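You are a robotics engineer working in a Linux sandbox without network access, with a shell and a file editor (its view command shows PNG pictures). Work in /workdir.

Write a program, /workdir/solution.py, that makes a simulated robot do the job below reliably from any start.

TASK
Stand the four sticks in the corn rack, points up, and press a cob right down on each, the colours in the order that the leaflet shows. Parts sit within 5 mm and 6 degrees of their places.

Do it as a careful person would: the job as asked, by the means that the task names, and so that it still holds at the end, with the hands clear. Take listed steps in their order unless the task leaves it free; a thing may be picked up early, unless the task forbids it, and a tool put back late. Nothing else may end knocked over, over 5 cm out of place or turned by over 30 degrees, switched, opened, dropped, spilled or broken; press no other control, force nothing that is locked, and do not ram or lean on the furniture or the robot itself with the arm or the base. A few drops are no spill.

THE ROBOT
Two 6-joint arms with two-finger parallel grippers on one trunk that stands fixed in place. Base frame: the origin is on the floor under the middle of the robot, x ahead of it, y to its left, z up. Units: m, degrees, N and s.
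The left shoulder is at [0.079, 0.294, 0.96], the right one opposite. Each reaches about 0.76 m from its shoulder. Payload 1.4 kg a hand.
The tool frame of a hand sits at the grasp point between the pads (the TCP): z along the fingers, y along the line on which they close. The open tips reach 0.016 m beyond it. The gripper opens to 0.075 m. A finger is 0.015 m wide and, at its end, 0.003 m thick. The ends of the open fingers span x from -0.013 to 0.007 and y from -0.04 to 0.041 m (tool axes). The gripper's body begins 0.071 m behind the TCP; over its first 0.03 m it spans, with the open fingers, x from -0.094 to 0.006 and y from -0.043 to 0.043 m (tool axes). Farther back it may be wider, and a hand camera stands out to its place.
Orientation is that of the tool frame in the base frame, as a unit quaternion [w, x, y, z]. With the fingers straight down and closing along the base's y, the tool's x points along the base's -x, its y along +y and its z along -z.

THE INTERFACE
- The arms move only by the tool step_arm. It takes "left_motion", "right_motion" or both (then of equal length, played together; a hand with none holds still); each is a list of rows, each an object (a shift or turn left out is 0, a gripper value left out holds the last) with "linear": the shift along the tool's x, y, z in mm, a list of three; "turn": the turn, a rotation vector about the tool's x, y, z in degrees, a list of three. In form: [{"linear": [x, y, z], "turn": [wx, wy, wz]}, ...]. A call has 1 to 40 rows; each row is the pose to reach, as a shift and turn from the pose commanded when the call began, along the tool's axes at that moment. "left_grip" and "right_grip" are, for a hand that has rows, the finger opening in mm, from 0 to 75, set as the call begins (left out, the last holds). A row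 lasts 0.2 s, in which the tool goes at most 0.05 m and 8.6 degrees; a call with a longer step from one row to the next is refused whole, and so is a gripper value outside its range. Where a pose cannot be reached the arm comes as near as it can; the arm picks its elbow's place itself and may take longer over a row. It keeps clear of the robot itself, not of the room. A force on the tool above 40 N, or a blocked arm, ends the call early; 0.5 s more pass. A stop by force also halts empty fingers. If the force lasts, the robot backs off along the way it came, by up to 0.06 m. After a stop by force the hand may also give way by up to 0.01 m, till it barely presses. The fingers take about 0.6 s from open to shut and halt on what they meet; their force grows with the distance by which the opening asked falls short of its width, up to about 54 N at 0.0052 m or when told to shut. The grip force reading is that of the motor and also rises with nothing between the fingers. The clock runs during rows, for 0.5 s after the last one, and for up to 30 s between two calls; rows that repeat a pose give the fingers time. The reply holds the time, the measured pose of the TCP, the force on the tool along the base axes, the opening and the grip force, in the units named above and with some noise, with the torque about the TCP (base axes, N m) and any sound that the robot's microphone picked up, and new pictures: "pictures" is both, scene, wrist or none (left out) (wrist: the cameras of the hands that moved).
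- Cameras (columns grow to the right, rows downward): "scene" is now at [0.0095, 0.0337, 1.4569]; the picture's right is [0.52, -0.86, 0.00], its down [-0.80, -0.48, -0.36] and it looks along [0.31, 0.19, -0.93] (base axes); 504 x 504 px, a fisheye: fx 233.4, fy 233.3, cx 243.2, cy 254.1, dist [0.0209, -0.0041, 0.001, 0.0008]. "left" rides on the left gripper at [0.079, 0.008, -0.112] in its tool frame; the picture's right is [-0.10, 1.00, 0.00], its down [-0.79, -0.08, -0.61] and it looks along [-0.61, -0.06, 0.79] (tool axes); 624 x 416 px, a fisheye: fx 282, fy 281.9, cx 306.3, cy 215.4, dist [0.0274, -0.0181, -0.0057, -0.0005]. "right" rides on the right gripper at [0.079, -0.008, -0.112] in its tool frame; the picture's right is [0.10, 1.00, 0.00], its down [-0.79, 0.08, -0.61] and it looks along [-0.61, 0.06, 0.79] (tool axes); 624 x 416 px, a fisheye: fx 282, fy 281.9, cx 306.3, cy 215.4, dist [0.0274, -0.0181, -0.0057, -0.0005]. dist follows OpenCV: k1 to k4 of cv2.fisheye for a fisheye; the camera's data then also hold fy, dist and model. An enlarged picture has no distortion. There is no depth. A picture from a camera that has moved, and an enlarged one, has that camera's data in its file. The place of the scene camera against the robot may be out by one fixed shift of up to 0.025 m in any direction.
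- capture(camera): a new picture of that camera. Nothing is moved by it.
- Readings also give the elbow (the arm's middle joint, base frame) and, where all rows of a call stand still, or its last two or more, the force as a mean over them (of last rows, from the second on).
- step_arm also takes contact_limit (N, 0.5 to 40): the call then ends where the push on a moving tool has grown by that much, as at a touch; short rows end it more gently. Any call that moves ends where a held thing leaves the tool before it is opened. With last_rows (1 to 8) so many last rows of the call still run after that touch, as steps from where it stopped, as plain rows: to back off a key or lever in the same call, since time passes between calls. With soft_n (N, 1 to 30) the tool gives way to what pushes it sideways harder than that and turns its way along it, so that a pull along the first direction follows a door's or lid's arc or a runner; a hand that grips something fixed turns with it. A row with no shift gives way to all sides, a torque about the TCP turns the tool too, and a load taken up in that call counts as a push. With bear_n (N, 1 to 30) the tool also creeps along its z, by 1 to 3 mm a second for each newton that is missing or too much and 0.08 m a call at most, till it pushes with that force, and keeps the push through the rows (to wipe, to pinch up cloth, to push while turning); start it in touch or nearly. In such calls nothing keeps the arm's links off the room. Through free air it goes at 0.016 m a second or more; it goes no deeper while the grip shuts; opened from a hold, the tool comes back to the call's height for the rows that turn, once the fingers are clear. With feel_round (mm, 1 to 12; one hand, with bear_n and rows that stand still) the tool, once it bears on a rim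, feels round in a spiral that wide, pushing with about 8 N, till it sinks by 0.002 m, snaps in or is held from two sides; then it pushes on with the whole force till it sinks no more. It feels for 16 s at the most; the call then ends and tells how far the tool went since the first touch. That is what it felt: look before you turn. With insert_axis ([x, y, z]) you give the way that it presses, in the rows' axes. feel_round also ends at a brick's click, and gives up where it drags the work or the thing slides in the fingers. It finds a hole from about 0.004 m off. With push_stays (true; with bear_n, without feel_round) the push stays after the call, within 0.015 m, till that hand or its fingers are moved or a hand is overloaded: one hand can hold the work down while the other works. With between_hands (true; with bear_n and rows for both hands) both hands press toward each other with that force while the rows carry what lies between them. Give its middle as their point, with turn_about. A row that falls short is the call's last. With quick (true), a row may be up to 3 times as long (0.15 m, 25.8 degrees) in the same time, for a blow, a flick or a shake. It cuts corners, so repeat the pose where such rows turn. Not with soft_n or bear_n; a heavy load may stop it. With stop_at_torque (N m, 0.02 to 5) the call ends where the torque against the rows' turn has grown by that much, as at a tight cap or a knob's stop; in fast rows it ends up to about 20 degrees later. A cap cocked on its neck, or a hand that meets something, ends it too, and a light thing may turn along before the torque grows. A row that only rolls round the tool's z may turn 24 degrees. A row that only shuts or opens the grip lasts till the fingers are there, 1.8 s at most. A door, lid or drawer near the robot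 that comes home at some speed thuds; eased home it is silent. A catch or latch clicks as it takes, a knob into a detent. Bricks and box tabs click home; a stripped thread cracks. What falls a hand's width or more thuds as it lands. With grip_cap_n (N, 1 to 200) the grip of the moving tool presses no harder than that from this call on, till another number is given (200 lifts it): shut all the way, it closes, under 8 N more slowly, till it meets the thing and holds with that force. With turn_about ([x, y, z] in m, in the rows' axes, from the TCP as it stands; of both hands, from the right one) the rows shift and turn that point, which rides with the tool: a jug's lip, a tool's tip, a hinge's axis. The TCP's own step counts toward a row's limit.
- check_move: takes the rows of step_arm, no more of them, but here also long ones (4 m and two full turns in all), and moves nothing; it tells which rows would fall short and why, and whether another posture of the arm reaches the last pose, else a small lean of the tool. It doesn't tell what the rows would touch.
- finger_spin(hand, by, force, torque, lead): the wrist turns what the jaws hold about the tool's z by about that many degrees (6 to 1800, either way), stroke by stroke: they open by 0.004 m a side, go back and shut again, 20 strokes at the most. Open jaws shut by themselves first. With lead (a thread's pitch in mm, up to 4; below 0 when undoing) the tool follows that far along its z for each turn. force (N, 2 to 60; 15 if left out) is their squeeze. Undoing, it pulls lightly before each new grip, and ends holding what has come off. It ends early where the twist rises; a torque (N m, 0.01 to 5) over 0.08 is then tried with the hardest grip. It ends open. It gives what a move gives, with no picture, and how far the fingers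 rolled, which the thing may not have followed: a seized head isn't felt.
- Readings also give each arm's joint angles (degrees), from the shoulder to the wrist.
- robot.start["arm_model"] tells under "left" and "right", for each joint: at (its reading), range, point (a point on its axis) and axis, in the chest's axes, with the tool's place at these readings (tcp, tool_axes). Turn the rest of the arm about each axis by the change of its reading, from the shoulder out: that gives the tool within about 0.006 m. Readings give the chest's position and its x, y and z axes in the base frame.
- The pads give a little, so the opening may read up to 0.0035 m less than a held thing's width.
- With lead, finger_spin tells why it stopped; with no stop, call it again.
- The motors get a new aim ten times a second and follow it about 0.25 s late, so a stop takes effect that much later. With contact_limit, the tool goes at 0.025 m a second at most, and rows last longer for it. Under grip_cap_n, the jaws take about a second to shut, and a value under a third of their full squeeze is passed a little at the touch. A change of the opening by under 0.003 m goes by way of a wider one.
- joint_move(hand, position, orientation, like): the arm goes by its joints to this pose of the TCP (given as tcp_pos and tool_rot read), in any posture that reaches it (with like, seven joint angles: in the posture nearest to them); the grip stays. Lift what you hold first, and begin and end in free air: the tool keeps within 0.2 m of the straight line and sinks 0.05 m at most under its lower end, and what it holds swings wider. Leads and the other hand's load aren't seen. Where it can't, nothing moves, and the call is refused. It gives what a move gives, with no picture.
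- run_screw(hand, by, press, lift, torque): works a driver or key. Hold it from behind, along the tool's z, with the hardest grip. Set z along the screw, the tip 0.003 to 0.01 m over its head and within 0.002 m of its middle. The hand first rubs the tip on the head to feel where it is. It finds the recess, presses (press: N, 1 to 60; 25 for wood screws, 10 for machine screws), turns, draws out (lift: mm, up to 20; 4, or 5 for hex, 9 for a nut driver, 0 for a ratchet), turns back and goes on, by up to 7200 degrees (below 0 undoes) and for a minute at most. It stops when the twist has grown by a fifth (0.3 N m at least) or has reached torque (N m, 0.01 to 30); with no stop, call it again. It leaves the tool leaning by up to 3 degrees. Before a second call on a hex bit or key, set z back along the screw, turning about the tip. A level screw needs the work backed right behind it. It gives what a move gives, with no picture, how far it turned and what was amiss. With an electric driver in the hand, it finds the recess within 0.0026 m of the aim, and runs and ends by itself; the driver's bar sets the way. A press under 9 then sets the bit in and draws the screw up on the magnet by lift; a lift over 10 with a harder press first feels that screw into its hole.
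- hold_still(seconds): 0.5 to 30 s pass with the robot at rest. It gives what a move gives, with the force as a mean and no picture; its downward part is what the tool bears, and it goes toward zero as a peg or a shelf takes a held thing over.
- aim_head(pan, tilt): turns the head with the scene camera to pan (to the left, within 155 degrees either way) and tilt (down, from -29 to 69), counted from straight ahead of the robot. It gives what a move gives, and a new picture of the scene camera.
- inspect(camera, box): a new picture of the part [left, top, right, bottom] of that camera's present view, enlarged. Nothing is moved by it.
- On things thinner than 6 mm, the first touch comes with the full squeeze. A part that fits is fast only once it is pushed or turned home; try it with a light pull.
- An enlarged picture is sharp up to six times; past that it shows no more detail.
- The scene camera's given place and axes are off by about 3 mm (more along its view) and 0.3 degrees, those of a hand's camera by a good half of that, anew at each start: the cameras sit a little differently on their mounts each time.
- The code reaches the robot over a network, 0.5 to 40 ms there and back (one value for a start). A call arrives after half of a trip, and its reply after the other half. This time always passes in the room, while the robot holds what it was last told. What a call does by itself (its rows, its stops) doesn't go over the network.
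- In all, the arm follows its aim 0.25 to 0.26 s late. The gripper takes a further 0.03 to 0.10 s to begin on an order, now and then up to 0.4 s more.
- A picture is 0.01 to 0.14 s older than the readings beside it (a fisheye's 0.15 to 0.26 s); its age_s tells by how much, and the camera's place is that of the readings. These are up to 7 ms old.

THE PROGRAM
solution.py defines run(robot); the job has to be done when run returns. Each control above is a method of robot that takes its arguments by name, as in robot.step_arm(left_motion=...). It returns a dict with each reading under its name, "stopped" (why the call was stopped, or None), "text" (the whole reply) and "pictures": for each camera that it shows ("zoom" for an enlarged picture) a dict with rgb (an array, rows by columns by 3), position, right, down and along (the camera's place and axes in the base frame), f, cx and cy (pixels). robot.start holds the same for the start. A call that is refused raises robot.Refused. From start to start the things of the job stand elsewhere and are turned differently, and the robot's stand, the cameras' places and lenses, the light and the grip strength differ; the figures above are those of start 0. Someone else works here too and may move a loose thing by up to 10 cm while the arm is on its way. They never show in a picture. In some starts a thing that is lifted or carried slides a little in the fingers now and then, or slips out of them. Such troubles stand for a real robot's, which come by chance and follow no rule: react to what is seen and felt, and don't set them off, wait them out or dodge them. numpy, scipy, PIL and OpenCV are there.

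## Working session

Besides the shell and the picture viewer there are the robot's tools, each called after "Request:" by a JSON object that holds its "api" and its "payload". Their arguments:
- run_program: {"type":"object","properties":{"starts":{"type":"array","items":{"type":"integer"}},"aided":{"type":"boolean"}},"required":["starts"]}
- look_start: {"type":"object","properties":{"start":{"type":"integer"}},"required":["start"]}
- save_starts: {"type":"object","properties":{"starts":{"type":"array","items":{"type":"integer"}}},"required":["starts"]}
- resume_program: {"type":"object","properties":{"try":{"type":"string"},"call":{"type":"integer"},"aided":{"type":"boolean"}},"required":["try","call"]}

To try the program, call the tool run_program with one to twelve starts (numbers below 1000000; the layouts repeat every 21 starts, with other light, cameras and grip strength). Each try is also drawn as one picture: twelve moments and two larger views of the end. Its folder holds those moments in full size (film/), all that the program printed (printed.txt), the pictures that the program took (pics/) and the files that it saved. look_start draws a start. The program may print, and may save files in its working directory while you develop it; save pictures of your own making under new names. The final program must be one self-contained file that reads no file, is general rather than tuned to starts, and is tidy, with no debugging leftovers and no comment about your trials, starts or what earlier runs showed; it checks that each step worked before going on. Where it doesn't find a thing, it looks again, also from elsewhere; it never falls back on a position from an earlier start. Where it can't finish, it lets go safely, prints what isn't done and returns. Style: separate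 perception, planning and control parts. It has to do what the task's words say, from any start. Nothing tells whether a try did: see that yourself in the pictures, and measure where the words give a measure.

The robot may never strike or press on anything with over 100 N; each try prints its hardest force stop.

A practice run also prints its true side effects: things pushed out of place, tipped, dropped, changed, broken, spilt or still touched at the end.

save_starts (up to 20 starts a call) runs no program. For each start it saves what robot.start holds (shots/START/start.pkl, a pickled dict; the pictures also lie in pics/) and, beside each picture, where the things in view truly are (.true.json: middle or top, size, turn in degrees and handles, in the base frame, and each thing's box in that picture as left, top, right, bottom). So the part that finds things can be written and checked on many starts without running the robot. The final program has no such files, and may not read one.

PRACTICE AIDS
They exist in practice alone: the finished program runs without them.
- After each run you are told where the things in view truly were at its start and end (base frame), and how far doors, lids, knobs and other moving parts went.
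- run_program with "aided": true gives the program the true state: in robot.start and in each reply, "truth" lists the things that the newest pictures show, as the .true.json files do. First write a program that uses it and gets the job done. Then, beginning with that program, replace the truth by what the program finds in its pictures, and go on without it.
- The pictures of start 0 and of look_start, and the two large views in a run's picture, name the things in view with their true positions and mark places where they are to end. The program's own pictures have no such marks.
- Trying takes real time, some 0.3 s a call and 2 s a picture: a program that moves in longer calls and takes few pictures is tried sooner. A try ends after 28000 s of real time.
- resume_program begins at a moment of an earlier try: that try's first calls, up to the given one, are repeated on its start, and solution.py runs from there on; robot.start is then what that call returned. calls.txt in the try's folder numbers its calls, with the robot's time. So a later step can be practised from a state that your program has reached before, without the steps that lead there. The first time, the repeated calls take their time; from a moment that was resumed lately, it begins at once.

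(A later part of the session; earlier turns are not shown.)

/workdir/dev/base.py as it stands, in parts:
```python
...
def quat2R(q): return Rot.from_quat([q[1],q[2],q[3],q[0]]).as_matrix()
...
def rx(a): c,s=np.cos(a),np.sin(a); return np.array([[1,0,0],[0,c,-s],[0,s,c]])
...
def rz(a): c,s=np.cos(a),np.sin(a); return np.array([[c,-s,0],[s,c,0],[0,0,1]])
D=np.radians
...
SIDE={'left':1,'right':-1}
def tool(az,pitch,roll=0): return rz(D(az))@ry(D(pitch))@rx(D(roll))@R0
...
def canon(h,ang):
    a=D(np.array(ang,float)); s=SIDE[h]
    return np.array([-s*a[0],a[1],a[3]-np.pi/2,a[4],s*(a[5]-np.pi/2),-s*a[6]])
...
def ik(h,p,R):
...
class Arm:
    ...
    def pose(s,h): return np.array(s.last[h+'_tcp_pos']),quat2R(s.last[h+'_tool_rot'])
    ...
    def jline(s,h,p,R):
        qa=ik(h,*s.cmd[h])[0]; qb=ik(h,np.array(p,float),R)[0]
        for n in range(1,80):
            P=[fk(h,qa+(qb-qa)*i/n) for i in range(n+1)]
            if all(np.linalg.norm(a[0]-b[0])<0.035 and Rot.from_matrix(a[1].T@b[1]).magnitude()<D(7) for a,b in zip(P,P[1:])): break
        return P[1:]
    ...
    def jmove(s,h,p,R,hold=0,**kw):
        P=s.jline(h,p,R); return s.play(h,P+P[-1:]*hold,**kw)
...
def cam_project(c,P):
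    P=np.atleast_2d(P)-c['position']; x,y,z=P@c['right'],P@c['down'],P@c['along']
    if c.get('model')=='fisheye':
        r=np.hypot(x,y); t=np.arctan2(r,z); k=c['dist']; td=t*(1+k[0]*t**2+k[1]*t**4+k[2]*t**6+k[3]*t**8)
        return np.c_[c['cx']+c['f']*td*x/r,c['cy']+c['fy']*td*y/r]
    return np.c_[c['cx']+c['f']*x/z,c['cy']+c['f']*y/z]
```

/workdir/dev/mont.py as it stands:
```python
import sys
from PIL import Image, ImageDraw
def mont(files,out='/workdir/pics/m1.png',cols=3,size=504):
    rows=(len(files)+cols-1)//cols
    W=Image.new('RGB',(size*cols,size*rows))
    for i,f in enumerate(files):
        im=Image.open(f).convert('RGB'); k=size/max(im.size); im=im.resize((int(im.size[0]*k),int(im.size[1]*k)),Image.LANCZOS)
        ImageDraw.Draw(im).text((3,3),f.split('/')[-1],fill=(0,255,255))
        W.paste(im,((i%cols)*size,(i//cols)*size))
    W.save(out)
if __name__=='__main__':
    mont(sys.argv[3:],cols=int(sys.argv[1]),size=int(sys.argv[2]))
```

View /workdir/pics/m1.png

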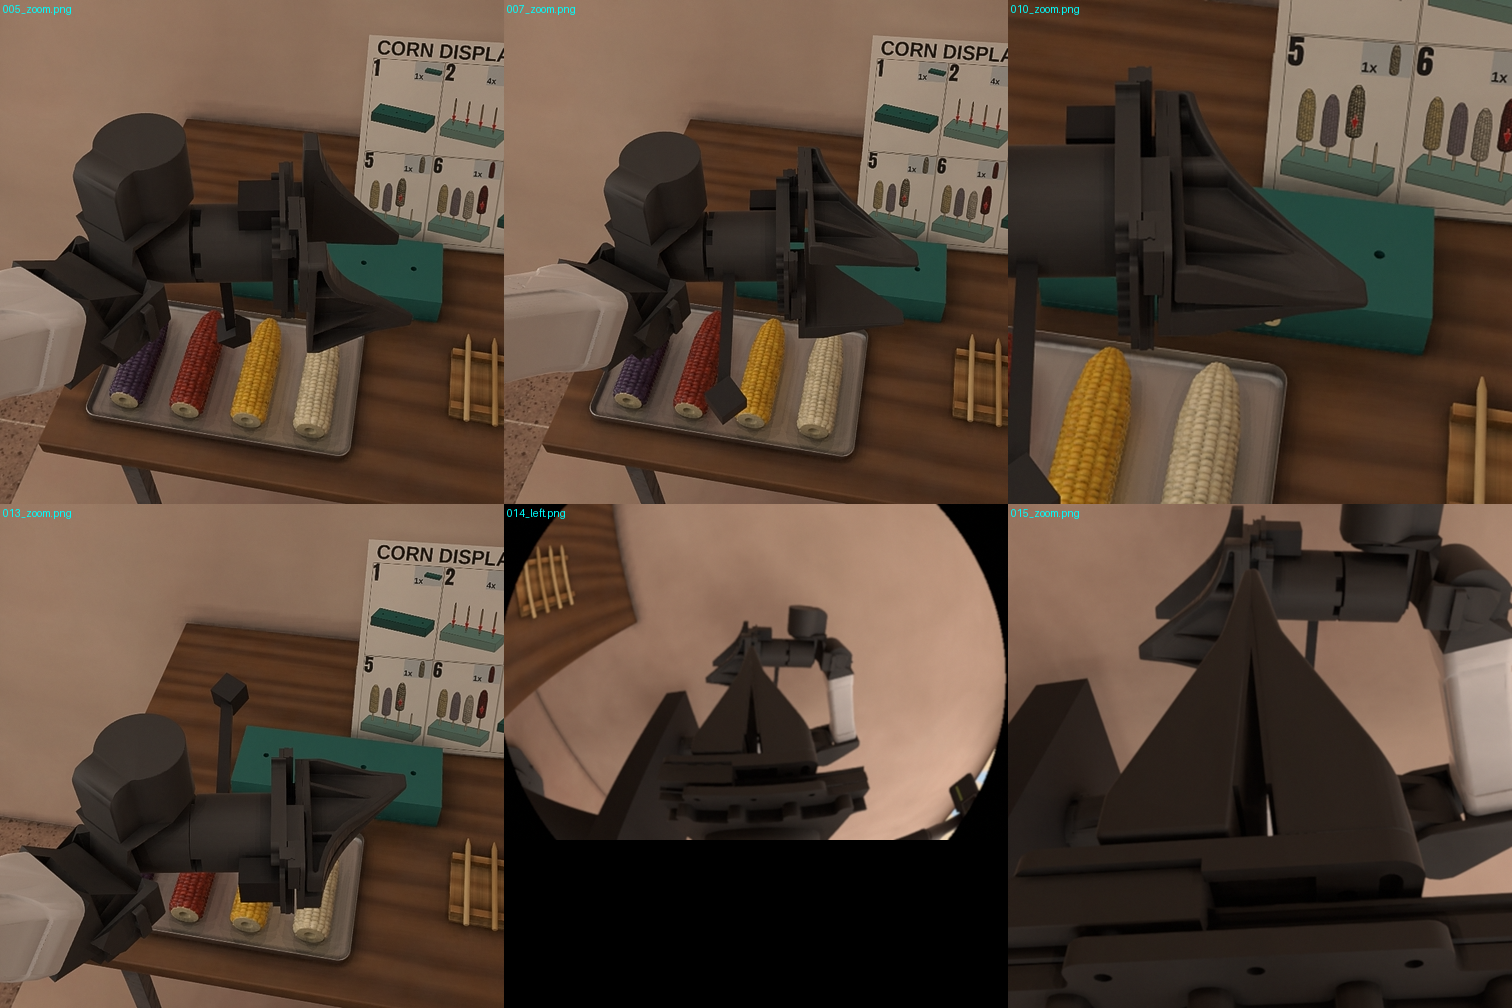

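```bash
cd /workdir/dev; cat > layouts.py <<'E'
import json,numpy as np
def layout(s):
    T={}
    for k in (s,s+21,s+42):
        for c in ['scene','left','right']:
            try: L=json.load(open(f'/workdir/shots/{k}/pics/000_{c}.true.json'))['things']
            except: continue
            for t in L: T[(t['name'],tuple(t['centre']))]=t
    o={'sticks':[],'cobs':{}}
    for t in T.values():
        y=np.radians(t['yaw']); c=np.array(t['centre'])
        if t['name']=='corn rack': o['rack']=(c,y); o['holes']=[np.array([c[0]+k*np.cos(y),c[1]+k*np.sin(y),0.785]) for k in (-.105,-.035,.035,.105)]
        elif t['name']=='corn stick': o['sticks'].append((c,y+np.pi/2))
        elif 'corn cob' in t['name']: o['cobs'][t['name'].split()[0]]=(c,y+np.pi/2)
    o['sticks'].sort(key=lambda a:-a[0][1])
    return o
E
cat > feas.py <<'E'
from base import *
from layouts import layout
def ok(h,p,R,m=0.008):
    q,r,l=ik(h,p,R); return r>m and l>4
def minb(h,c,az,off,side=(0,)):
    p=c+off*np.array([np.cos(az),np.sin(az),0])
    for b in range(-35,61,1):
        for sd in side:
            if ok(h,p,rz(az)@rx(D(sd))@tool(0,90-b)): return b
    return 99
def maxa(h,p):
    az=np.degrees(np.arctan2(p[1]-0.3*SIDE[h],p[0]-0.06))
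    for a in range(50,-21,-1):
        if ok(h,p,tool(az,a)): return a
    return -99
for s in range(21):
    L=layout(s)
    print(f'{s:2d} holeL',[maxa('left',p+[0,0,0.09]) for p in L['holes']],'holeR',[maxa('right',p+[0,0,0.09]) for p in L['holes']],
     'stR pt',[minb('right',c,a,0.03) for c,a in L['sticks']],'butt',[minb('right',c,a,-0.04) for c,a in L['sticks']],
     'cobL',[minb('left',*L['cobs'][k],0,(-10,0,10)) for k in ('purple','red','yellow','white')],'cobR',[minb('right',*L['cobs'][k],0,(-10,0,10)) for k in ('purple','red','yellow','white')])
E
python3 feas.py
```

```text
 0 holeL [44, 39, 32, 22] holeR [-99, 15, 28, 36] stR pt [17, 14, 12, 11] butt [1, -2, -4, -6] cobL [-6, -5, -2, 4] cobR [99, 99, 35, 18]
 1 holeL [50, 50, 50, 50] holeR [-2, 27, 40, 50] stR pt [10, 10, 11, 13] butt [-7, -6, -5, -4] cobL [-29, -29, -29, -26] cobR [99, 99, 28, 7]
 2 holeL [50, 50, 50, 50] holeR [24, 38, 48, 50] stR pt [5, -3, -10, -16] butt [-12, -21, -27, -31] cobL [-29, -29, -28, -27] cobR [99, 99, 31, 7]
 3 holeL [32, 28, 20, 5] holeR [-99, -99, -99, 17] stR pt [15, 14, 13, 13] butt [-2, -3, -3, -4] cobL [2, 5, 11, 20] cobR [99, 99, 43, 30]
 4 holeL [48, 46, 43, 37] holeR [-99, -99, -99, 21] stR pt [23, 17, 11, 7] butt [7, 0, -5, -10] cobL [-7, -7, -5, 0] cobR [99, 99, 48, 27]
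 5 holeL [-99, 31, 49, 50] holeR [-99, -99, -99, 7] stR pt [4, 0, -4, -7] butt [-14, -18, -21, -23] cobL [-22, -21, -21, -18] cobR [99, 99, 39, 16]
 6 holeL [43, 37, 30, 18] holeR [-99, 20, 31, 38] stR pt [-3, -7, -11, -13] butt [-20, -23, -26, -28] cobL [-2, 0, 4, 12] cobR [99, 48, 26, 12]
 7 holeL [50, 50, 50, 50] holeR [20, 34, 44, 50] stR pt [-11, -12, -13, -13] butt [-26, -27, -27, -28] cobL [-31, -31, -31, -28] cobR [99, 99, 22, 1]
 8 holeL [50, 50, 50, 50] holeR [-99, -99, 22, 33] stR pt [3, -1, -5, -7] butt [-15, -19, -21, -23] cobL [-21, -21, -21, -19] cobR [99, 99, 43, 17]
 9 holeL [21, 3, -99, -99] holeR [11, 23, 30, 34] stR pt [11, 8, 5, 3] butt [-6, -9, -12, -15] cobL [7, 12, 22, 36] cobR [51, 32, 20, 13]
10 holeL [38, 30, 17, -99] holeR [21, 31, 38, 43] stR pt [11, 12, 13, 15] butt [-6, -5, -4, -2] cobL [-4, 2, 10, 23] cobR [46, 26, 14, 6]
11 holeL [50, 50, 50, 50] holeR [7, 28, 41, 50] stR pt [3, -1, -5, -8] butt [-14, -19, -22, -24] cobL [-26, -26, -26, -25] cobR [99, 99, 32, 3]
12 holeL [43, 37, 30, 18] holeR [-99, 20, 31, 38] stR pt [17, 16, 15, 15] butt [0, -1, -1, -1] cobL [-11, -6, 3, 15] cobR [53, 33, 20, 12]
13 holeL [47, 44, 40, 33] holeR [-99, -99, 13, 27] stR pt [15, 15, 16, 17] butt [-1, -1, -1, 0] cobL [-4, -4, -3, 0] cobR [99, 99, 49, 24]
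14 holeL [50, 50, 50, 50] holeR [-99, 20, 35, 46] stR pt [9, 6, 4, 2] butt [-8, -11, -14, -16] cobL [-30, -30, -29, -26] cobR [99, 60, 22, 2]
15 holeL [50, 50, 50, 50] holeR [12, 31, 42, 50] stR pt [15, 11, 8, 6] butt [-2, -5, -9, -11] cobL [-27, -27, -27, -26] cobR [99, 99, 29, 1]
16 holeL [50, 50, 50, 48] holeR [-99, 19, 33, 44] stR pt [12, -2, -13, -23] butt [-5, -20, -32, -35] cobL [-19, -18, -18, -13] cobR [99, 99, 39, 17]
17 holeL [43, 37, 30, 18] holeR [-99, 20, 31, 38] stR pt [13, 11, 9, 9] butt [-4, -6, -8, -8] cobL [-9, -5, 1, 10] cobR [99, 41, 24, 13]
18 holeL [34, 29, 20, 1] holeR [-99, -99, 2, 19] stR pt [12, 13, 15, 18] butt [-5, -3, -1, 1] cobL [6, 6, 9, 15] cobR [99, 99, 46, 28]
19 holeL [43, 37, 30, 18] holeR [-99, 20, 31, 38] stR pt [11, 6, 2, -2] butt [-6, -11, -16, -19] cobL [-4, -2, 3, 10] cobR [99, 47, 27, 13]
20 holeL [33, 29, 23, 13] holeR [-99, -99, -99, 18] stR pt [25, 17, 10, 5] butt [9, 1, -6, -12] cobL [7, 7, 8, 11] cobR [99, 99, 52, 28]
```

```bash
cd /workdir/dev; cat >> base.py <<'E'
CAMP={'left':np.array([0.079,0.008,-0.112]),'right':np.array([0.079,-0.008,-0.112])}
def look_pose(h,target,dist,az,el,off=15,roll=0):
    """camera at dist from target, sight az / el (down); target off degrees toward the picture's top"""
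    sight=np.array([np.cos(D(el))*np.cos(D(az)),np.cos(D(el))*np.sin(D(az)),-np.sin(D(el))])
    R=tool(az,el+37.7-off); R=Rot.from_rotvec(sight*D(roll)).as_matrix()@R
    return np.array(target)-sight*dist-R@CAMP[h],R
def handcam(A,h):
    c=dict(A.r.start['pictures'][h]); p0=np.array(A.r.start[h+'_tcp_pos']); Ra=quat2R(A.r.start[h+'_tool_rot'])
    p,R=A.pose(h); M=R@Ra.T
    c['position']=p+M@(c['position']-p0)
    for k in ('right','down','along'): c[k]=M@c[k]
    return c
def zoom(A,h,P,w,cam=None):
    c=cam or handcam(A,h); H,W=c['rgb'].shape[:2]
    u,v=cam_project(c,np.array(P))[0]; u=np.clip(u,w,W-w); v=np.clip(v,w,H-w)
    return A.r.inspect(camera=h,box=[int(u-w),int(v-w),int(u+w),int(v+w)])
E
cat > exp2.py <<'E'
def run(robot):
    A=Arm(robot); log=[]
    A.jmove('left',[0.27,0.4,1.0],tool(10,80))
    A.jmove('right',[0.27,-0.3,1.0],tool(0,80))
    r=robot.aim_head(pan=0,tilt=45); c=r['pictures']['scene']
    zoom(A,'scene',[0.7,0.03,0.785],45,c); zoom(A,'scene',[0.82,-0.15,0.85],55,c)
    st=[0.463,-0.175,0.759]
    A.jmove('right',*look_pose('right',st,0.22,-10,65),hold=2); robot.capture(camera='right'); zoom(A,'right',st,120)
    A.jmove('right',*look_pose('right',st,0.26,45,25),hold=2); zoom(A,'right',st,100)
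    cb=[0.448,0.003,0.765]
    A.jmove('right',*look_pose('right',cb,0.26,30,25),hold=2); zoom(A,'right',cb,70)
    A.jmove('right',*look_pose('right',[0.7,-0.075,0.785],0.22,20,45),hold=2); zoom(A,'right',[0.7,-0.075,0.785],52)
    rng=np.random.default_rng(1); T=np.array([0.7,0.03,0.775])
    for h in ('right','left'):
        n=0
        while n<30:
            az=rng.uniform(-10,70)*-SIDE[h]; el=rng.uniform(10,60)
            p,R=look_pose(h,T,rng.uniform(0.25,0.5),az,el,off=rng.uniform(12,25),roll=rng.uniform(-30,30))
            q,m,l=ik(h,p,R)
            if m<0.01 or l<8 or p[2]<0.87 or p[0]>0.66 or p[0]<0.3 or p[1]*SIDE[h]<-0.1 or abs(p[1])>0.3: continue
            if any(a[0][2]<0.86 or a[0][0]>0.69 for a in A.jline(h,p,R)): continue
            r=A.jmove(h,p,R,hold=2); n+=1
            dist=np.linalg.norm(handcam(A,h)['position']-T)
            z=zoom(A,h,T,int(min(200,282*(0.16/dist+0.08))))
            log.append(dict(h=h,cmd=(p,R),r={k:v for k,v in r.items() if k!='pictures'},pic=z['pictures']['zoom']))
        A.jmove(h,[0.27,0.3*SIDE[h],1.0],tool(0,80))
    pickle.dump(log,open('log.pkl','wb'))
E
cat base.py exp2.py > ../solution.py
```

```text
(no output)
```

Request:
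{"api": "run_program", "payload": {"starts": [6,12,17], "aided": true}}

```text
start 6: the program ran to its end; ended at 160 s after 136 calls; force stops 0; side effects: none; picture: runs/006_start6/film.png
truly, at the start (base frame, m): corn rack middle [0.7, 0.03, 0.762], turned -90.0 degrees; corn stick middle [0.475, -0.125, 0.759], turned -100.0 degrees; corn stick middle [0.469, -0.158, 0.759], turned -100.0 degrees; corn stick middle [0.463, -0.192, 0.759], turned -100.0 degrees; corn stick middle [0.457, -0.225, 0.759], turned -100.0 degrees; yellow corn cob middle [0.526, 0.08, 0.765], turned -92.0 degrees; purple corn cob middle [0.531, 0.234, 0.765], turned -92.0 degrees; white corn cob middle [0.523, 0.003, 0.765], turned -92.0 degrees; red corn cob middle [0.529, 0.157, 0.765], turned -92.0 degrees; cob tray middle [0.527, 0.119, 0.747], turned -92.0 degrees; stick rest middle [0.463, -0.175, 0.748], turned -100.0 degrees
truly, at the end (base frame, m): corn rack middle [0.7, 0.03, 0.762], turned -90.0 degrees; corn stick middle [0.475, -0.125, 0.759], turned -100.0 degrees; corn stick middle [0.469, -0.158, 0.759], turned -100.0 degrees; corn stick middle [0.463, -0.192, 0.759], turned -100.0 degrees; corn stick middle [0.457, -0.225, 0.759], turned -100.0 degrees; yellow corn cob middle [0.526, 0.08, 0.765], turned -92.0 degrees; purple corn cob middle [0.531, 0.234, 0.765], turned -92.0 degrees; white corn cob middle [0.523, 0.003, 0.765], turned -92.0 degrees; red corn cob middle [0.529, 0.157, 0.765], turned -92.0 degrees; stick rest middle [0.463, -0.175, 0.748], turned -100.0 degrees; cob tray middle [0.527, 0.119, 0.747], turned -92.0 degrees

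start 12: the program ran to its end; ended at 158 s after 136 calls; force stops 0; side effects: none; picture: runs/006_start12/film.png
truly, at the start (base frame, m): corn rack middle [0.7, 0.03, 0.762], turned -90.0 degrees; corn stick middle [0.559, -0.146, 0.759], turned -82.0 degrees; corn stick middle [0.564, -0.18, 0.759], turned -82.0 degrees; corn stick middle [0.568, -0.213, 0.759], turned -82.0 degrees; corn stick middle [0.573, -0.247, 0.759], turned -82.0 degrees; yellow corn cob middle [0.519, 0.056, 0.765], turned -83.0 degrees; purple corn cob middle [0.5, 0.209, 0.765], turned -83.0 degrees; white corn cob middle [0.529, -0.02, 0.765], turned -83.0 degrees; red corn cob middle [0.51, 0.133, 0.765], turned -83.0 degrees; cob tray middle [0.515, 0.095, 0.747], turned -83.0 degrees
truly, at the end (base frame, m): corn rack middle [0.7, 0.03, 0.762], turned -90.0 degrees; corn stick middle [0.559, -0.146, 0.759], turned -82.0 degrees; corn stick middle [0.564, -0.18, 0.759], turned -82.0 degrees; corn stick middle [0.568, -0.213, 0.759], turned -82.0 degrees; corn stick middle [0.573, -0.247, 0.759], turned -82.0 degrees; yellow corn cob middle [0.519, 0.056, 0.765], turned -83.0 degrees; purple corn cob middle [0.5, 0.209, 0.765], turned -83.0 degrees; white corn cob middle [0.529, -0.02, 0.765], turned -83.0 degrees; red corn cob middle [0.51, 0.133, 0.765], turned -83.0 degrees; stick rest middle [0.563, -0.197, 0.748], turned -82.0 degrees; cob tray middle [0.515, 0.095, 0.747], turned -83.0 degrees

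start 17: the program ran to its end; ended at 161 s after 136 calls; force stops 0; side effects: none; picture: runs/006_start17/film.png
truly, at the start (base frame, m): corn rack middle [0.7, 0.03, 0.762], turned -90.0 degrees; corn stick middle [0.548, -0.166, 0.759], turned -91.0 degrees; corn stick middle [0.547, -0.199, 0.759], turned -91.0 degrees; corn stick middle [0.546, -0.233, 0.759], turned -91.0 degrees; corn stick middle [0.546, -0.267, 0.759], turned -91.0 degrees; yellow corn cob middle [0.518, 0.083, 0.765], turned -86.0 degrees; purple corn cob middle [0.508, 0.236, 0.765], turned -86.0 degrees; white corn cob middle [0.523, 0.006, 0.765], turned -86.0 degrees; red corn cob middle [0.513, 0.159, 0.765], turned -86.0 degrees; stick rest middle [0.544, -0.216, 0.748], turned -91.0 degrees
truly, at the end (base frame, m): corn rack middle [0.7, 0.03, 0.762], turned -90.0 degrees; corn stick middle [0.548, -0.166, 0.759], turned -91.0 degrees; corn stick middle [0.547, -0.199, 0.759], turned -91.0 degrees; corn stick middle [0.546, -0.233, 0.759], turned -91.0 degrees; corn stick middle [0.546, -0.267, 0.759], turned -91.0 degrees; yellow corn cob middle [0.518, 0.083, 0.765], turned -86.0 degrees; purple corn cob middle [0.508, 0.236, 0.765], turned -86.0 degrees; white corn cob middle [0.523, 0.006, 0.765], turned -86.0 degrees; red corn cob middle [0.513, 0.159, 0.765], turned -86.0 degrees; stick rest middle [0.544, -0.216, 0.748], turned -91.0 degrees; cob tray middle [0.515, 0.121, 0.747], turned -86.0 degrees
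```

```bash
cd /workdir/dev; ls ../runs/006_start6/ ; ls ../runs/006_start6/pics/*.png | head -12 | xargs -n1 basename | tr '\n' ' '; python3 mont.py 3 624 $(ls ../runs/006_start6/pics/*zoom.png | sed -n '3,8p')
```

```text
calls.txt
film
film.png
log.pkl
pics
printed.txt
solution.py
000_left.png 000_right.png 000_scene.png 003_scene.png 004_zoom.png 005_zoom.png 007_right.png 008_zoom.png 011_zoom.png 013_zoom.png 016_zoom.png 018_zoom.png 
```

View /workdir/pics/m1.png

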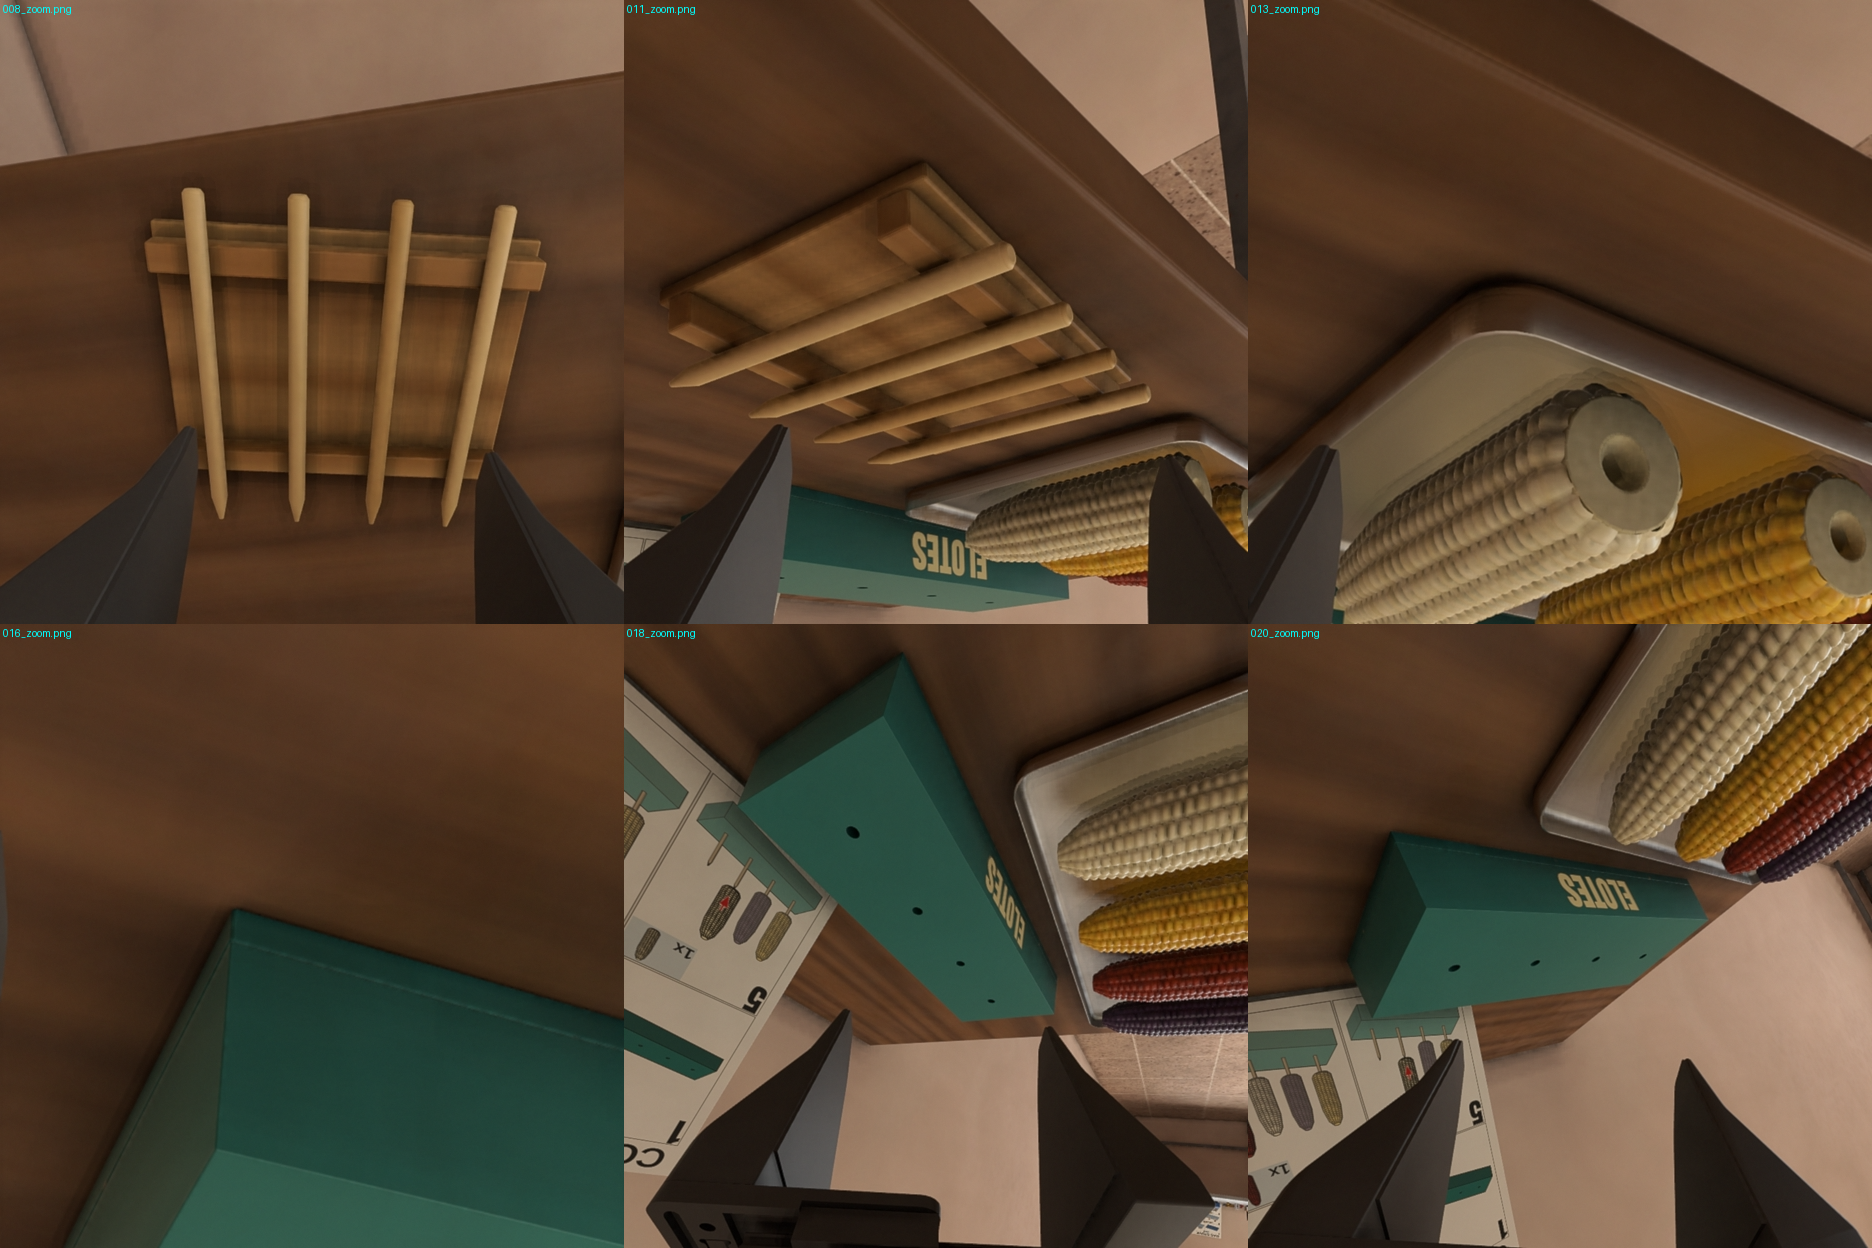

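```bash
cd /workdir/dev; cat > rackfit0.py <<'E'
from base import *
from scipy.optimize import least_squares
from scipy import ndimage as ndi
HX,HY,ZT,ZB=0.145,0.055,0.785,0.74
def camR(c): return np.array([c['right'],c['down'],c['along']]).T
def ortho(R):
    u,_,v=np.linalg.svd(R); return u@v
def green(rgb):
    f=rgb.astype(np.float32); return (f[...,1]-f[...,0])/(f.sum(2)+30)
def proj(c,p,R,P):
    Q=(P-p)@R; return np.c_[c['cx']+c['f']*Q[:,0]/Q[:,2],c['cy']+c['f']*Q[:,1]/Q[:,2]]
def rackpts(cx,cy,yaw):
    M=rz(yaw); C=np.array([[sx*HX,sy*HY,z] for z in (ZT,ZB) for sx,sy in((-1,-1),(1,-1),(1,1),(-1,1))])@M.T+[cx,cy,0]
    H=np.array([[k,0,ZT] for k in (-.105,-.035,.035,.105)])@M.T+[cx,cy,0]
    return C,H
def sil_edges(C,p):
    n=[]
    ctr=C.mean(0)
    faces={'t':[0,1,2,3],'b':[4,5,6,7]}
    for i in range(4): faces[i]=[i,(i+1)%4,(i+1)%4+4,i+4]
    vis={k:(C[v].mean(0)-ctr)@(p-C[v].mean(0))>0 for k,v in faces.items()}
    E=[]
    for i in range(4):
        j=(i+1)%4
        if vis['t']!=vis[i]: E.append((i,j))
        if vis[i]: E.append((i+4,j+4))
        if vis[i]!=vis[j]: E.append((j,j+4))
    return E
def fit(c,C,H,dbg=None):
    g=green(c['rgb']); gs=cv2.GaussianBlur(g,(0,0),0.8); m=(gs>0.1).astype(np.uint8)
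    n,lab,st,cen=cv2.connectedComponentsWithStats(m); k=1+np.argmax(st[1:,4])
    p0,Ra=np.array(c['position']),ortho(camR(c)); p,R=p0.copy(),Ra.copy()
    mask=ndi.binary_fill_holes(lab==k)
    for it in range(4):
        mm=np.zeros(m.shape,np.uint8); cv2.fillConvexPoly(mm,cv2.convexHull(proj(c,p,R,C).astype(np.int32)),1)
        a=np.argwhere(mm).mean(0)[::-1]; b=np.argwhere(mask).mean(0)[::-1]
        ray=lambda u:(lambda v:v/np.linalg.norm(v))(np.array([(u[0]-c['cx'])/c['f'],(u[1]-c['cy'])/c['f'],1]))
        R=R@Rot.from_rotvec(np.cross(ray(b),ray(a))).as_matrix()
    gray=cv2.GaussianBlur(c['rgb'][...,1].astype(np.float32),(0,0),1.0)
    for it,rng in enumerate((35,25,15,8,4,3,3)):
        S=[];N=[];T=[]
        ctr=proj(c,p,R,C).mean(0)
        for i,j in sil_edges(C,p):
            n=int(np.linalg.norm(C[i]-C[j])/0.005); P=C[i]+(C[j]-C[i])*np.linspace(0.04,0.96,n)[:,None]
            U=proj(c,p,R,P); d=U[-1]-U[0]; nn=np.array([d[1],-d[0]])/np.linalg.norm(d)
            if nn@(U[0]-ctr)<0: nn=-nn
            t=np.arange(-rng-1,rng+1.01,0.5); X=U[:,None]+t[None,:,None]*nn
            pr=ndi.map_coordinates(gs,[X[...,1],X[...,0]],order=1,cval=np.nan)
            for a in range(n):
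                v=pr[a]
                if np.isnan(v).any(): continue
                gr=v[:-4]-v[4:]; b=np.argmax(gr)
                if gr[b]<0.06 or b in(0,len(gr)-1) or v[max(b-3,0)]<0.07: continue
                den=gr[b-1]-2*gr[b]+gr[b+1]; o=t[b+2]+0.25*(gr[b-1]-gr[b+1])/den
                S.append(P[a]);N.append(nn);T.append(U[a]+o*nn)
        S,N,T=map(np.array,(S,N,T))
        Hs=[];Ht=[]
        if it>=4:
            for P,u in zip(H,proj(c,p,R,H)):
                r=int(c['f']*0.006/np.linalg.norm(P-p))+4; x0,y0=int(u[0])-r,int(u[1])-r
                if x0<0 or y0<0 or x0+2*r>=624 or y0+2*r>=624: continue
                w=c['rgb'][y0:y0+2*r+1,x0:x0+2*r+1,1].astype(float); bg=np.median(w)
                if (g[y0:y0+2*r+1,x0:x0+2*r+1]>0.05).mean()<0.7: continue
                w=np.clip((0.85*bg-w)/(0.35*bg),0,1)
                if w.sum()<3: continue
                yy,xx=np.mgrid[:2*r+1,:2*r+1]; Hs.append(P);Ht.append([x0+(w*xx).sum()/w.sum(),y0+(w*yy).sum()/w.sum()])
        def res(x):
            pp=p0+x[:3];RR=Rot.from_rotvec(x[3:]).as_matrix()@Ra
            r=[((proj(c,pp,RR,S)-T)*N).sum(1),x[:3]/0.02*(10 if it<2 else 1),x[3:]/0.1]
            if Hs: r.append(2*(proj(c,pp,RR,np.array(Hs))-Ht).ravel())
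            return np.concatenate(r)
        o=least_squares(res,np.r_[p-p0,Rot.from_matrix(R@Ra.T).as_rotvec()],loss='cauchy',f_scale=max(rng/5,0.7))
        p,R=p0+o.x[:3],Rot.from_rotvec(o.x[3:]).as_matrix()@Ra
    r=res(o.x)
    if dbg:
        im=c['rgb'].copy()
        for u in proj(c,p,R,np.r_[S,H]): cv2.circle(im,(int(u[0]),int(u[1])),1,(255,0,0),-1)
        cv2.imwrite(dbg,im[...,::-1])
    return p,R,np.median(abs(r[:len(S)])),len(S),len(Hs),(r[-2*len(Hs):]/2 if Hs else None)
if __name__=='__main__':
    C,H=rackpts(0.7,0.03,D(-90)); out={}
    for s in (6,12,17):
        log=pickle.load(open(f'../runs/006_start{s}/log.pkl','rb')); out[s]=[]
        for i,e in enumerate(log):
            c=e['pic']; p,R,md,ns,nh,hr=fit(c,C,H,f'../pics/d{i}.png' if s==6 else None)
            Ra=ortho(camR(c)); h=e['h']; tp,tR=np.array(e['r'][h+'_tcp_pos']),quat2R(e['r'][h+'_tool_rot'])
            M=R@Ra.T; tp2=p+M@(tp-c['position']); q=canon(h,e['r'][h+'_joint angles']); q=ik(h,tp,tR)[0]
            dq=np.degrees(ik(h,tp2,M@tR)[0]-q)
            out[s].append((h,q,tp,tR,tp2,M@tR,md,ns,nh,e['cmd']))
            if s==6: print(h[0],np.degrees(q).round(0),'dp',((tp2-tp)*1000).round(1),'dq',dq.round(1),f'{md:.2f}',ns,nh,'cmd err',((tp-e['cmd'][0])*1000).round(1))
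    pickle.dump(out,open('cal.pkl','wb'))
E
python3 rackfit0.py
```

```text
r [ 22.  52. -44.  46.  14. -34.] dp [  3.2 -10.1   2. ] dq [-1.7  4.4 -9.6  7.6  2.2  0.6] 0.10 149 4 cmd err [ 3.3 -2.5 -4.2]
r [  7.  41. -13.  21.  38.  -4.] dp [-3.8 -6.2 -6.5] dq [-1.3  3.1 -4.7  6.5  2.6  0.6] 0.10 156 4 cmd err [-0.4  1.4 -7.9]
r [ 22.  16.  36. -20.  10.   1.] dp [ -2.6 -10.3 -15.2] dq [-2.4  1.9 -1.7  4.2  3.6  0.5] 0.18 93 4 cmd err [ 0.5  0.2 -5.1]
r [ 21.  30. -19.  49.  13.   8.] dp [ -3.5 -10.9  -4.3] dq [-2.1  3.1 -4.8  6.5  3.   0. ] 0.15 142 4 cmd err [-2.   1.8  2. ]
r [ 33.  15.  30. -10. -10.  38.] dp [ -0.3 -10.3 -18.8] dq [-2.2  2.  -0.7  2.5  3.2  0.1] 0.19 133 4 cmd err [ 1.1  1.  -4.6]
r [ 44.  32. -27.  55. -21.  41.] dp [ -0.9 -11.4 -15.6] dq [-1.6  1.4 -0.   2.3  2.1  0.4] 0.09 165 4 cmd err [ 1.3 -0.9  1. ]
r [ 8. 23. 10. 22. 31. -9.] dp [-4.1 -5.2 -6. ] dq [-1.4  2.6 -3.2  5.2  2.3  0.8] 0.08 154 4 cmd err [-0.1 -1.2 -4.3]
r [ 27.  18.  35. -17.   2.  14.] dp [ -2.1 -11.7 -14.7] dq [-2.6  1.8 -1.6  4.2  3.7  0.3] 0.12 81 3 cmd err [ 0.1 -0.9 -4.9]
r [10. 22. -6. 40. 25. -8.] dp [-5.1 -4.3 -6.1] dq [-1.3  2.4 -2.9  4.7  2.4  0.8] 0.10 148 4 cmd err [-3.7  1.1 -0.7]
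r [ 42.  47. -32.  40. -28.  30.] dp [ -0.  -12.3 -18.1] dq [-1.6  2.2 -1.7  3.4  2.1  0.4] 0.11 157 4 cmd err [-2.4 -2.6  2.9]
r [ 33.  22. -19.  51.  -6.  30.] dp [ -4.7  -6.  -14.2] dq [-1.1  1.5 -0.4  2.8  1.9  0.8] 0.12 168 4 cmd err [ 5.   3.6 -3.1]
r [ 14.  42. -53.  73.  19. -32.] dp [-6.4 -4.5 -6.4] dq [-1.   5.4 -9.3  8.1  1.9  1.1] 0.09 169 4 cmd err [-0.2  2.9  4. ]
r [ 12.  17.  15.  15.  23. -49.] dp [ -3.   -6.1 -11.9] dq [-1.6  2.8 -3.2  5.1  2.7  0.6] 0.10 161 4 cmd err [ 0.4  2.7 -1.3]
r [ 15.  46. -27.  32.  30. -61.] dp [ -1.6 -12.1 -10.6] dq [-1.8  4.  -6.7  7.7  2.4  0.5] 0.08 130 4 cmd err [-0.4 -3.4  6.5]
r [ 11.  45. -12.  20.  34. -11.] dp [-3.7 -7.8 -7.3] dq [-1.5  3.2 -5.   6.7  2.8  0.3] 0.13 150 3 cmd err [-1.4  0.6 -7.6]
r [30.  9. 15. 25.  1. 39.] dp [ -2.8  -8.5 -13. ] dq [-1.7  1.9 -1.   3.2  2.3  0.6] 0.09 141 4 cmd err [ 2.9 -0.9 -1.9]
r [ 14.  28.  -4.  29.  20. -35.] dp [-4.8 -7.  -8.7] dq [-1.5  2.5 -3.4  5.4  2.5  0.6] 0.11 159 4 cmd err [-1.3  0.6  2.3]
r [ 25.  41. -13.  18.  12. -45.] dp [ -0.9 -12.9 -15. ] dq [-2.   2.8 -3.9  5.9  2.8  0.4] 0.12 135 4 cmd err [-4.1 -3.4  2. ]
r [ 24.  49. -42.  48.  10. -52.] dp [ -3.5 -10.  -12.4] dq [-1.5  4.7 -7.7  7.8  2.3  0.6] 0.08 145 4 cmd err [-3.   1.8  4.5]
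r [ 34.  35.  -8.  26. -11.  -9.] dp [ -3.  -12.3 -12.5] dq [-1.7  2.2 -2.7  5.1  2.3  0.8] 0.13 134 4 cmd err [-1.1 -0.4 -6.7]
r [15. 19.  5. 26. 20.  5.] dp [-5.1 -5.9 -7.5] dq [-1.4  2.3 -2.8  5.1  2.4  0.7] 0.09 133 4 cmd err [ 2.9  2.  -3.9]
r [ 32.  37. -22.  34. -11.  46.] dp [ -1.  -10.  -15.5] dq [-1.6  2.1 -1.8  3.5  2.5  0.5] 0.10 162 4 cmd err [ 0.1 -1.   3.2]
r [ 20.  34. -36.  60.  12. -56.] dp [ -3.9  -6.2 -10.8] dq [-1.2  3.8 -5.5  6.1  2.1  0.8] 0.09 172 4 cmd err [-0.1  1.7 -8.9]
r [ 32.  48. -20.  13. -13.  22.] dp [  0.9 -12.2 -17.7] dq [-1.8  2.4 -2.6  4.2  2.6  0.4] 0.12 157 4 cmd err [ 2.1 -0.3 10.3]
r [ 65.  35.  -2.  31. -55.  48.] dp [ -4.4 -20.2 -30.6] dq [-0.7 -0.5  8.  -6.7  0.9 -3.6] 0.59 78 4 cmd err [ 0.6  0.6 -6. ]
r [ 42.  51. -37.  37. -30.  27.] dp [  1.  -10.5 -18.5] dq [-1.4  2.3 -2.   3.2  2.2  0.3] 0.10 158 4 cmd err [0.4 1.5 3.5]
r [ 39.  20.  39. -25. -19. -20.] dp [ 75.5 103.8 -78.8] dq [  3.6  32.5 -27.7 -11.5   0.1  -6. ] 0.18 40 0 cmd err [-1.1  1.8 -4.3]
r [  7.  34. -14.  40.  27. -67.] dp [-3.8 -6.3 -7.5] dq [-1.4  3.3 -5.1  6.3  2.3  0.8] 0.10 144 4 cmd err [-0.9  0.1  4.2]
r [ 36.  48. -46.  58. -14.  16.] dp [ -1.5 -11.6 -13.9] dq [-1.6  2.6 -2.9  4.1  2.2  0.5] 0.09 157 4 cmd err [-1.3 -1.2  4.6]
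r [ 33.  44. -40.  58.  -9.   6.] dp [ -4.   -8.5 -12.7] dq [-1.2  2.8 -3.3  4.5  2.   0.8] 0.11 152 4 cmd err [-1.1  0.3 -6.1]
l [-44.   1.  41.   5.  23. -34.] dp [-13.6  -7.4  -8.3] dq [-3.9 -0.7  5.  -6.1  4.7 -4.3] 0.58 119 4 cmd err [ 0.1 -2.5  3. ]
l [-27.  26. -19.  53.   3. -26.] dp [-7.2 -1.5  2. ] dq [-0.7 -3.6  5.5 -3.9  0.7 -1.8] 0.12 173 4 cmd err [-1.1  0.9  1.8]
l [-24.  28.  -8.  35.   2.  22.] dp [-6.9 -0.5  2.2] dq [-0.2 -3.1  4.9 -3.9 -0.1 -1.3] 0.16 156 4 cmd err [ 0.6 -0.8  7.7]
l [-11.  22.   8.  21. -20. -12.] dp [-5.8  1.2  2.7] dq [ 0.2 -2.6  4.  -3.5 -0.4 -1. ] 0.17 155 4 cmd err [ 0.7  0.5 -3.7]
l [ 10.  20.  35. -10. -50.  64.] dp [-9.2  2.4  6. ] dq [ 0.9 -2.4  2.6 -1.3 -1.1 -0.7] 0.12 88 3 cmd err [ 0.8 -0.6 -4.1]
l [-11.  25.  21.  -5. -23.  28.] dp [-7.8  3.1  5.6] dq [ 0.4 -2.6  3.6 -2.8 -0.5 -1.1] 0.21 142 4 cmd err [-0.4 -0.1  2.4]
l [-33.  -9.  58. -16.  13.  14.] dp [-15.7  -2.4  -9.5] dq [-3.1 -1.2  7.  -9.2  3.6 -2.3] 0.33 93 4 cmd err [ 1.9 -1.7  0.2]
l [-13.  22.   5.  25. -18.  -9.] dp [-6.4  1.4  2.6] dq [ 0.2 -2.9  4.5 -3.8 -0.3 -1. ] 0.20 151 4 cmd err [-1.5  1.5  1.5]
l [-20.  48. -45.  52.  -6.   1.] dp [-6.6  1.7  2.9] dq [ 0.  -5.4  9.7 -6.3  0.1 -1.3] 0.16 168 4 cmd err [0.9 0.9 3.5]
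l [-32.  24.   8.  16.  13. -26.] dp [-5.9  2.   2.8] dq [-0.  -2.6  4.1 -3.4 -0.1 -0.9] 0.18 152 4 cmd err [ 1.9  1.4 -5.5]
l [-10.  40. -22.  37. -24.  16.] dp [-5.8  1.1  4.2] dq [ 0.2 -3.2  5.1 -3.7 -0.2 -1.3] 0.19 160 4 cmd err [-0.7  0.7  3. ]
l [-12.  30.   9.   6. -21.  -6.] dp [-5.9  3.9  3.4] dq [ 0.6 -2.3  4.1 -3.7 -0.6 -0.9] 0.16 140 4 cmd err [ 2.3  0.4 -3.8]
l [-33.  30.  -3.  23.  16.  -7.] dp [-6.9  0.4  1.8] dq [-0.3 -2.8  4.8 -3.9  0.  -1.1] 0.12 158 4 cmd err [-2.3  1.  -8.7]
l [ -7.  10.   8.  32. -23.   5.] dp [-7.1  1.2  3.6] dq [ 0.3 -3.   3.7 -2.7 -0.4 -1.2] 0.15 159 4 cmd err [ 5.9 -0.4 -0.4]
l [-20.  18. -10.  53.  -8. -19.] dp [-5.5  0.5  2.1] dq [-0.2 -3.3  4.6 -3.5  0.3 -1.5] 0.18 160 4 cmd err [-1.6  1.   0.7]
l [ -9.  44. -25.  32. -30.  15.] dp [-6.6  1.   4. ] dq [ 0.2 -3.3  5.6 -4.1 -0.3 -1.3] 0.18 159 4 cmd err [-4.3  0.1  2.7]
l [ -4.  21.  17.   9. -32.  56.] dp [-7.8  1.5  5.4] dq [ 0.4 -2.5  3.1 -2.1 -0.6 -1.5] 0.21 156 4 cmd err [ 0.8 -0.7 -4.3]
l [-23.   7.  33.   2.  -3. -28.] dp [-7.4  2.6  2.8] dq [-0.  -2.8  4.  -3.3  0.1 -1.2] 0.15 137 4 cmd err [ 0.1 -0.1 -3.7]
l [-31.  13.  19.  17.  11.   1.] dp [-6.9  1.2  2. ] dq [-0.2 -2.8  4.  -3.3  0.1 -1.2] 0.15 154 4 cmd err [-1.9  1.   0.3]
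l [-26.  41. -32.  51.   5.   9.] dp [-6.8 -1.6  2. ] dq [-0.4 -4.   6.9 -5.   0.3 -1.4] 0.16 165 4 cmd err [-1.1  0.7  1.5]
l [-25.  36. -32.  60.  -0. -17.] dp [-5.8 -2.1  1.4] dq [-0.5 -3.8  6.3 -4.5  0.5 -1.5] 0.14 170 4 cmd err [ 3.4 -1.7 -4.6]
l [-10.  52. -32.  38. -28.   2.] dp [-5.1  1.6  3.3] dq [ 0.2 -3.6  6.7 -5.  -0.2 -1.2] 0.17 160 4 cmd err [-0.5  2.7  7.2]
l [-31.  35. -20.  41.  11. -41.] dp [-5.2 -0.1  3.3] dq [-0.3 -2.9  4.7 -3.4  0.3 -1.3] 0.09 163 4 cmd err [ 3.3 -2.  -3.6]
l [-16.   2.  23.  18. -10.  19.] dp [-8.1  0.3  3.4] dq [-0.1 -3.   3.4 -2.4 -0.2 -1.2] 0.18 158 4 cmd err [ 0.6 -2.6 -1.9]
l [ -5.  46. -30.  48. -29.  72.] dp [-5.4  1.8  4.6] dq [ 0.3 -3.   4.8 -3.2 -0.4 -1.2] 0.16 136 4 cmd err [-1.6 -0.9  4.8]
l [-38.   7.  56. -36.  23. -29.] dp [-8.7  7.8 -4.8] dq [ 0.8  0.2  6.  -9.7 -1.5 -1.1] 0.33 36 3 cmd err [ 1.6 -1.  -2.7]
l [-29.  47. -20.  19.  16. -26.] dp [-6.3 -0.2  4. ] dq [-0.2 -3.   5.4 -4.2 -0.1 -1. ] 0.15 157 4 cmd err [-1.4  0.   5.2]
l [-40.  43.  -5.  10.  34.  -8.] dp [-7.  -1.1 -0.4] dq [-0.8 -1.8  4.4 -4.3  1.2 -1.7] 0.31 133 4 cmd err [-0.5  1.3 -7.4]
l [-32.  48. -48.  62.  14. -16.] dp [-5.8 -2.4  1.8] dq [-0.6 -4.6  8.3 -5.5  0.4 -1.4] 0.12 167 4 cmd err [0.8 1.  0.1]
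l [ -4.  38.  -7.  28. -32.  42.] dp [-6.3  2.5  4.5] dq [ 0.4 -2.7  4.  -2.9 -0.4 -1.2] 0.14 151 4 cmd err [-0.6  0.2 -5.4]
```

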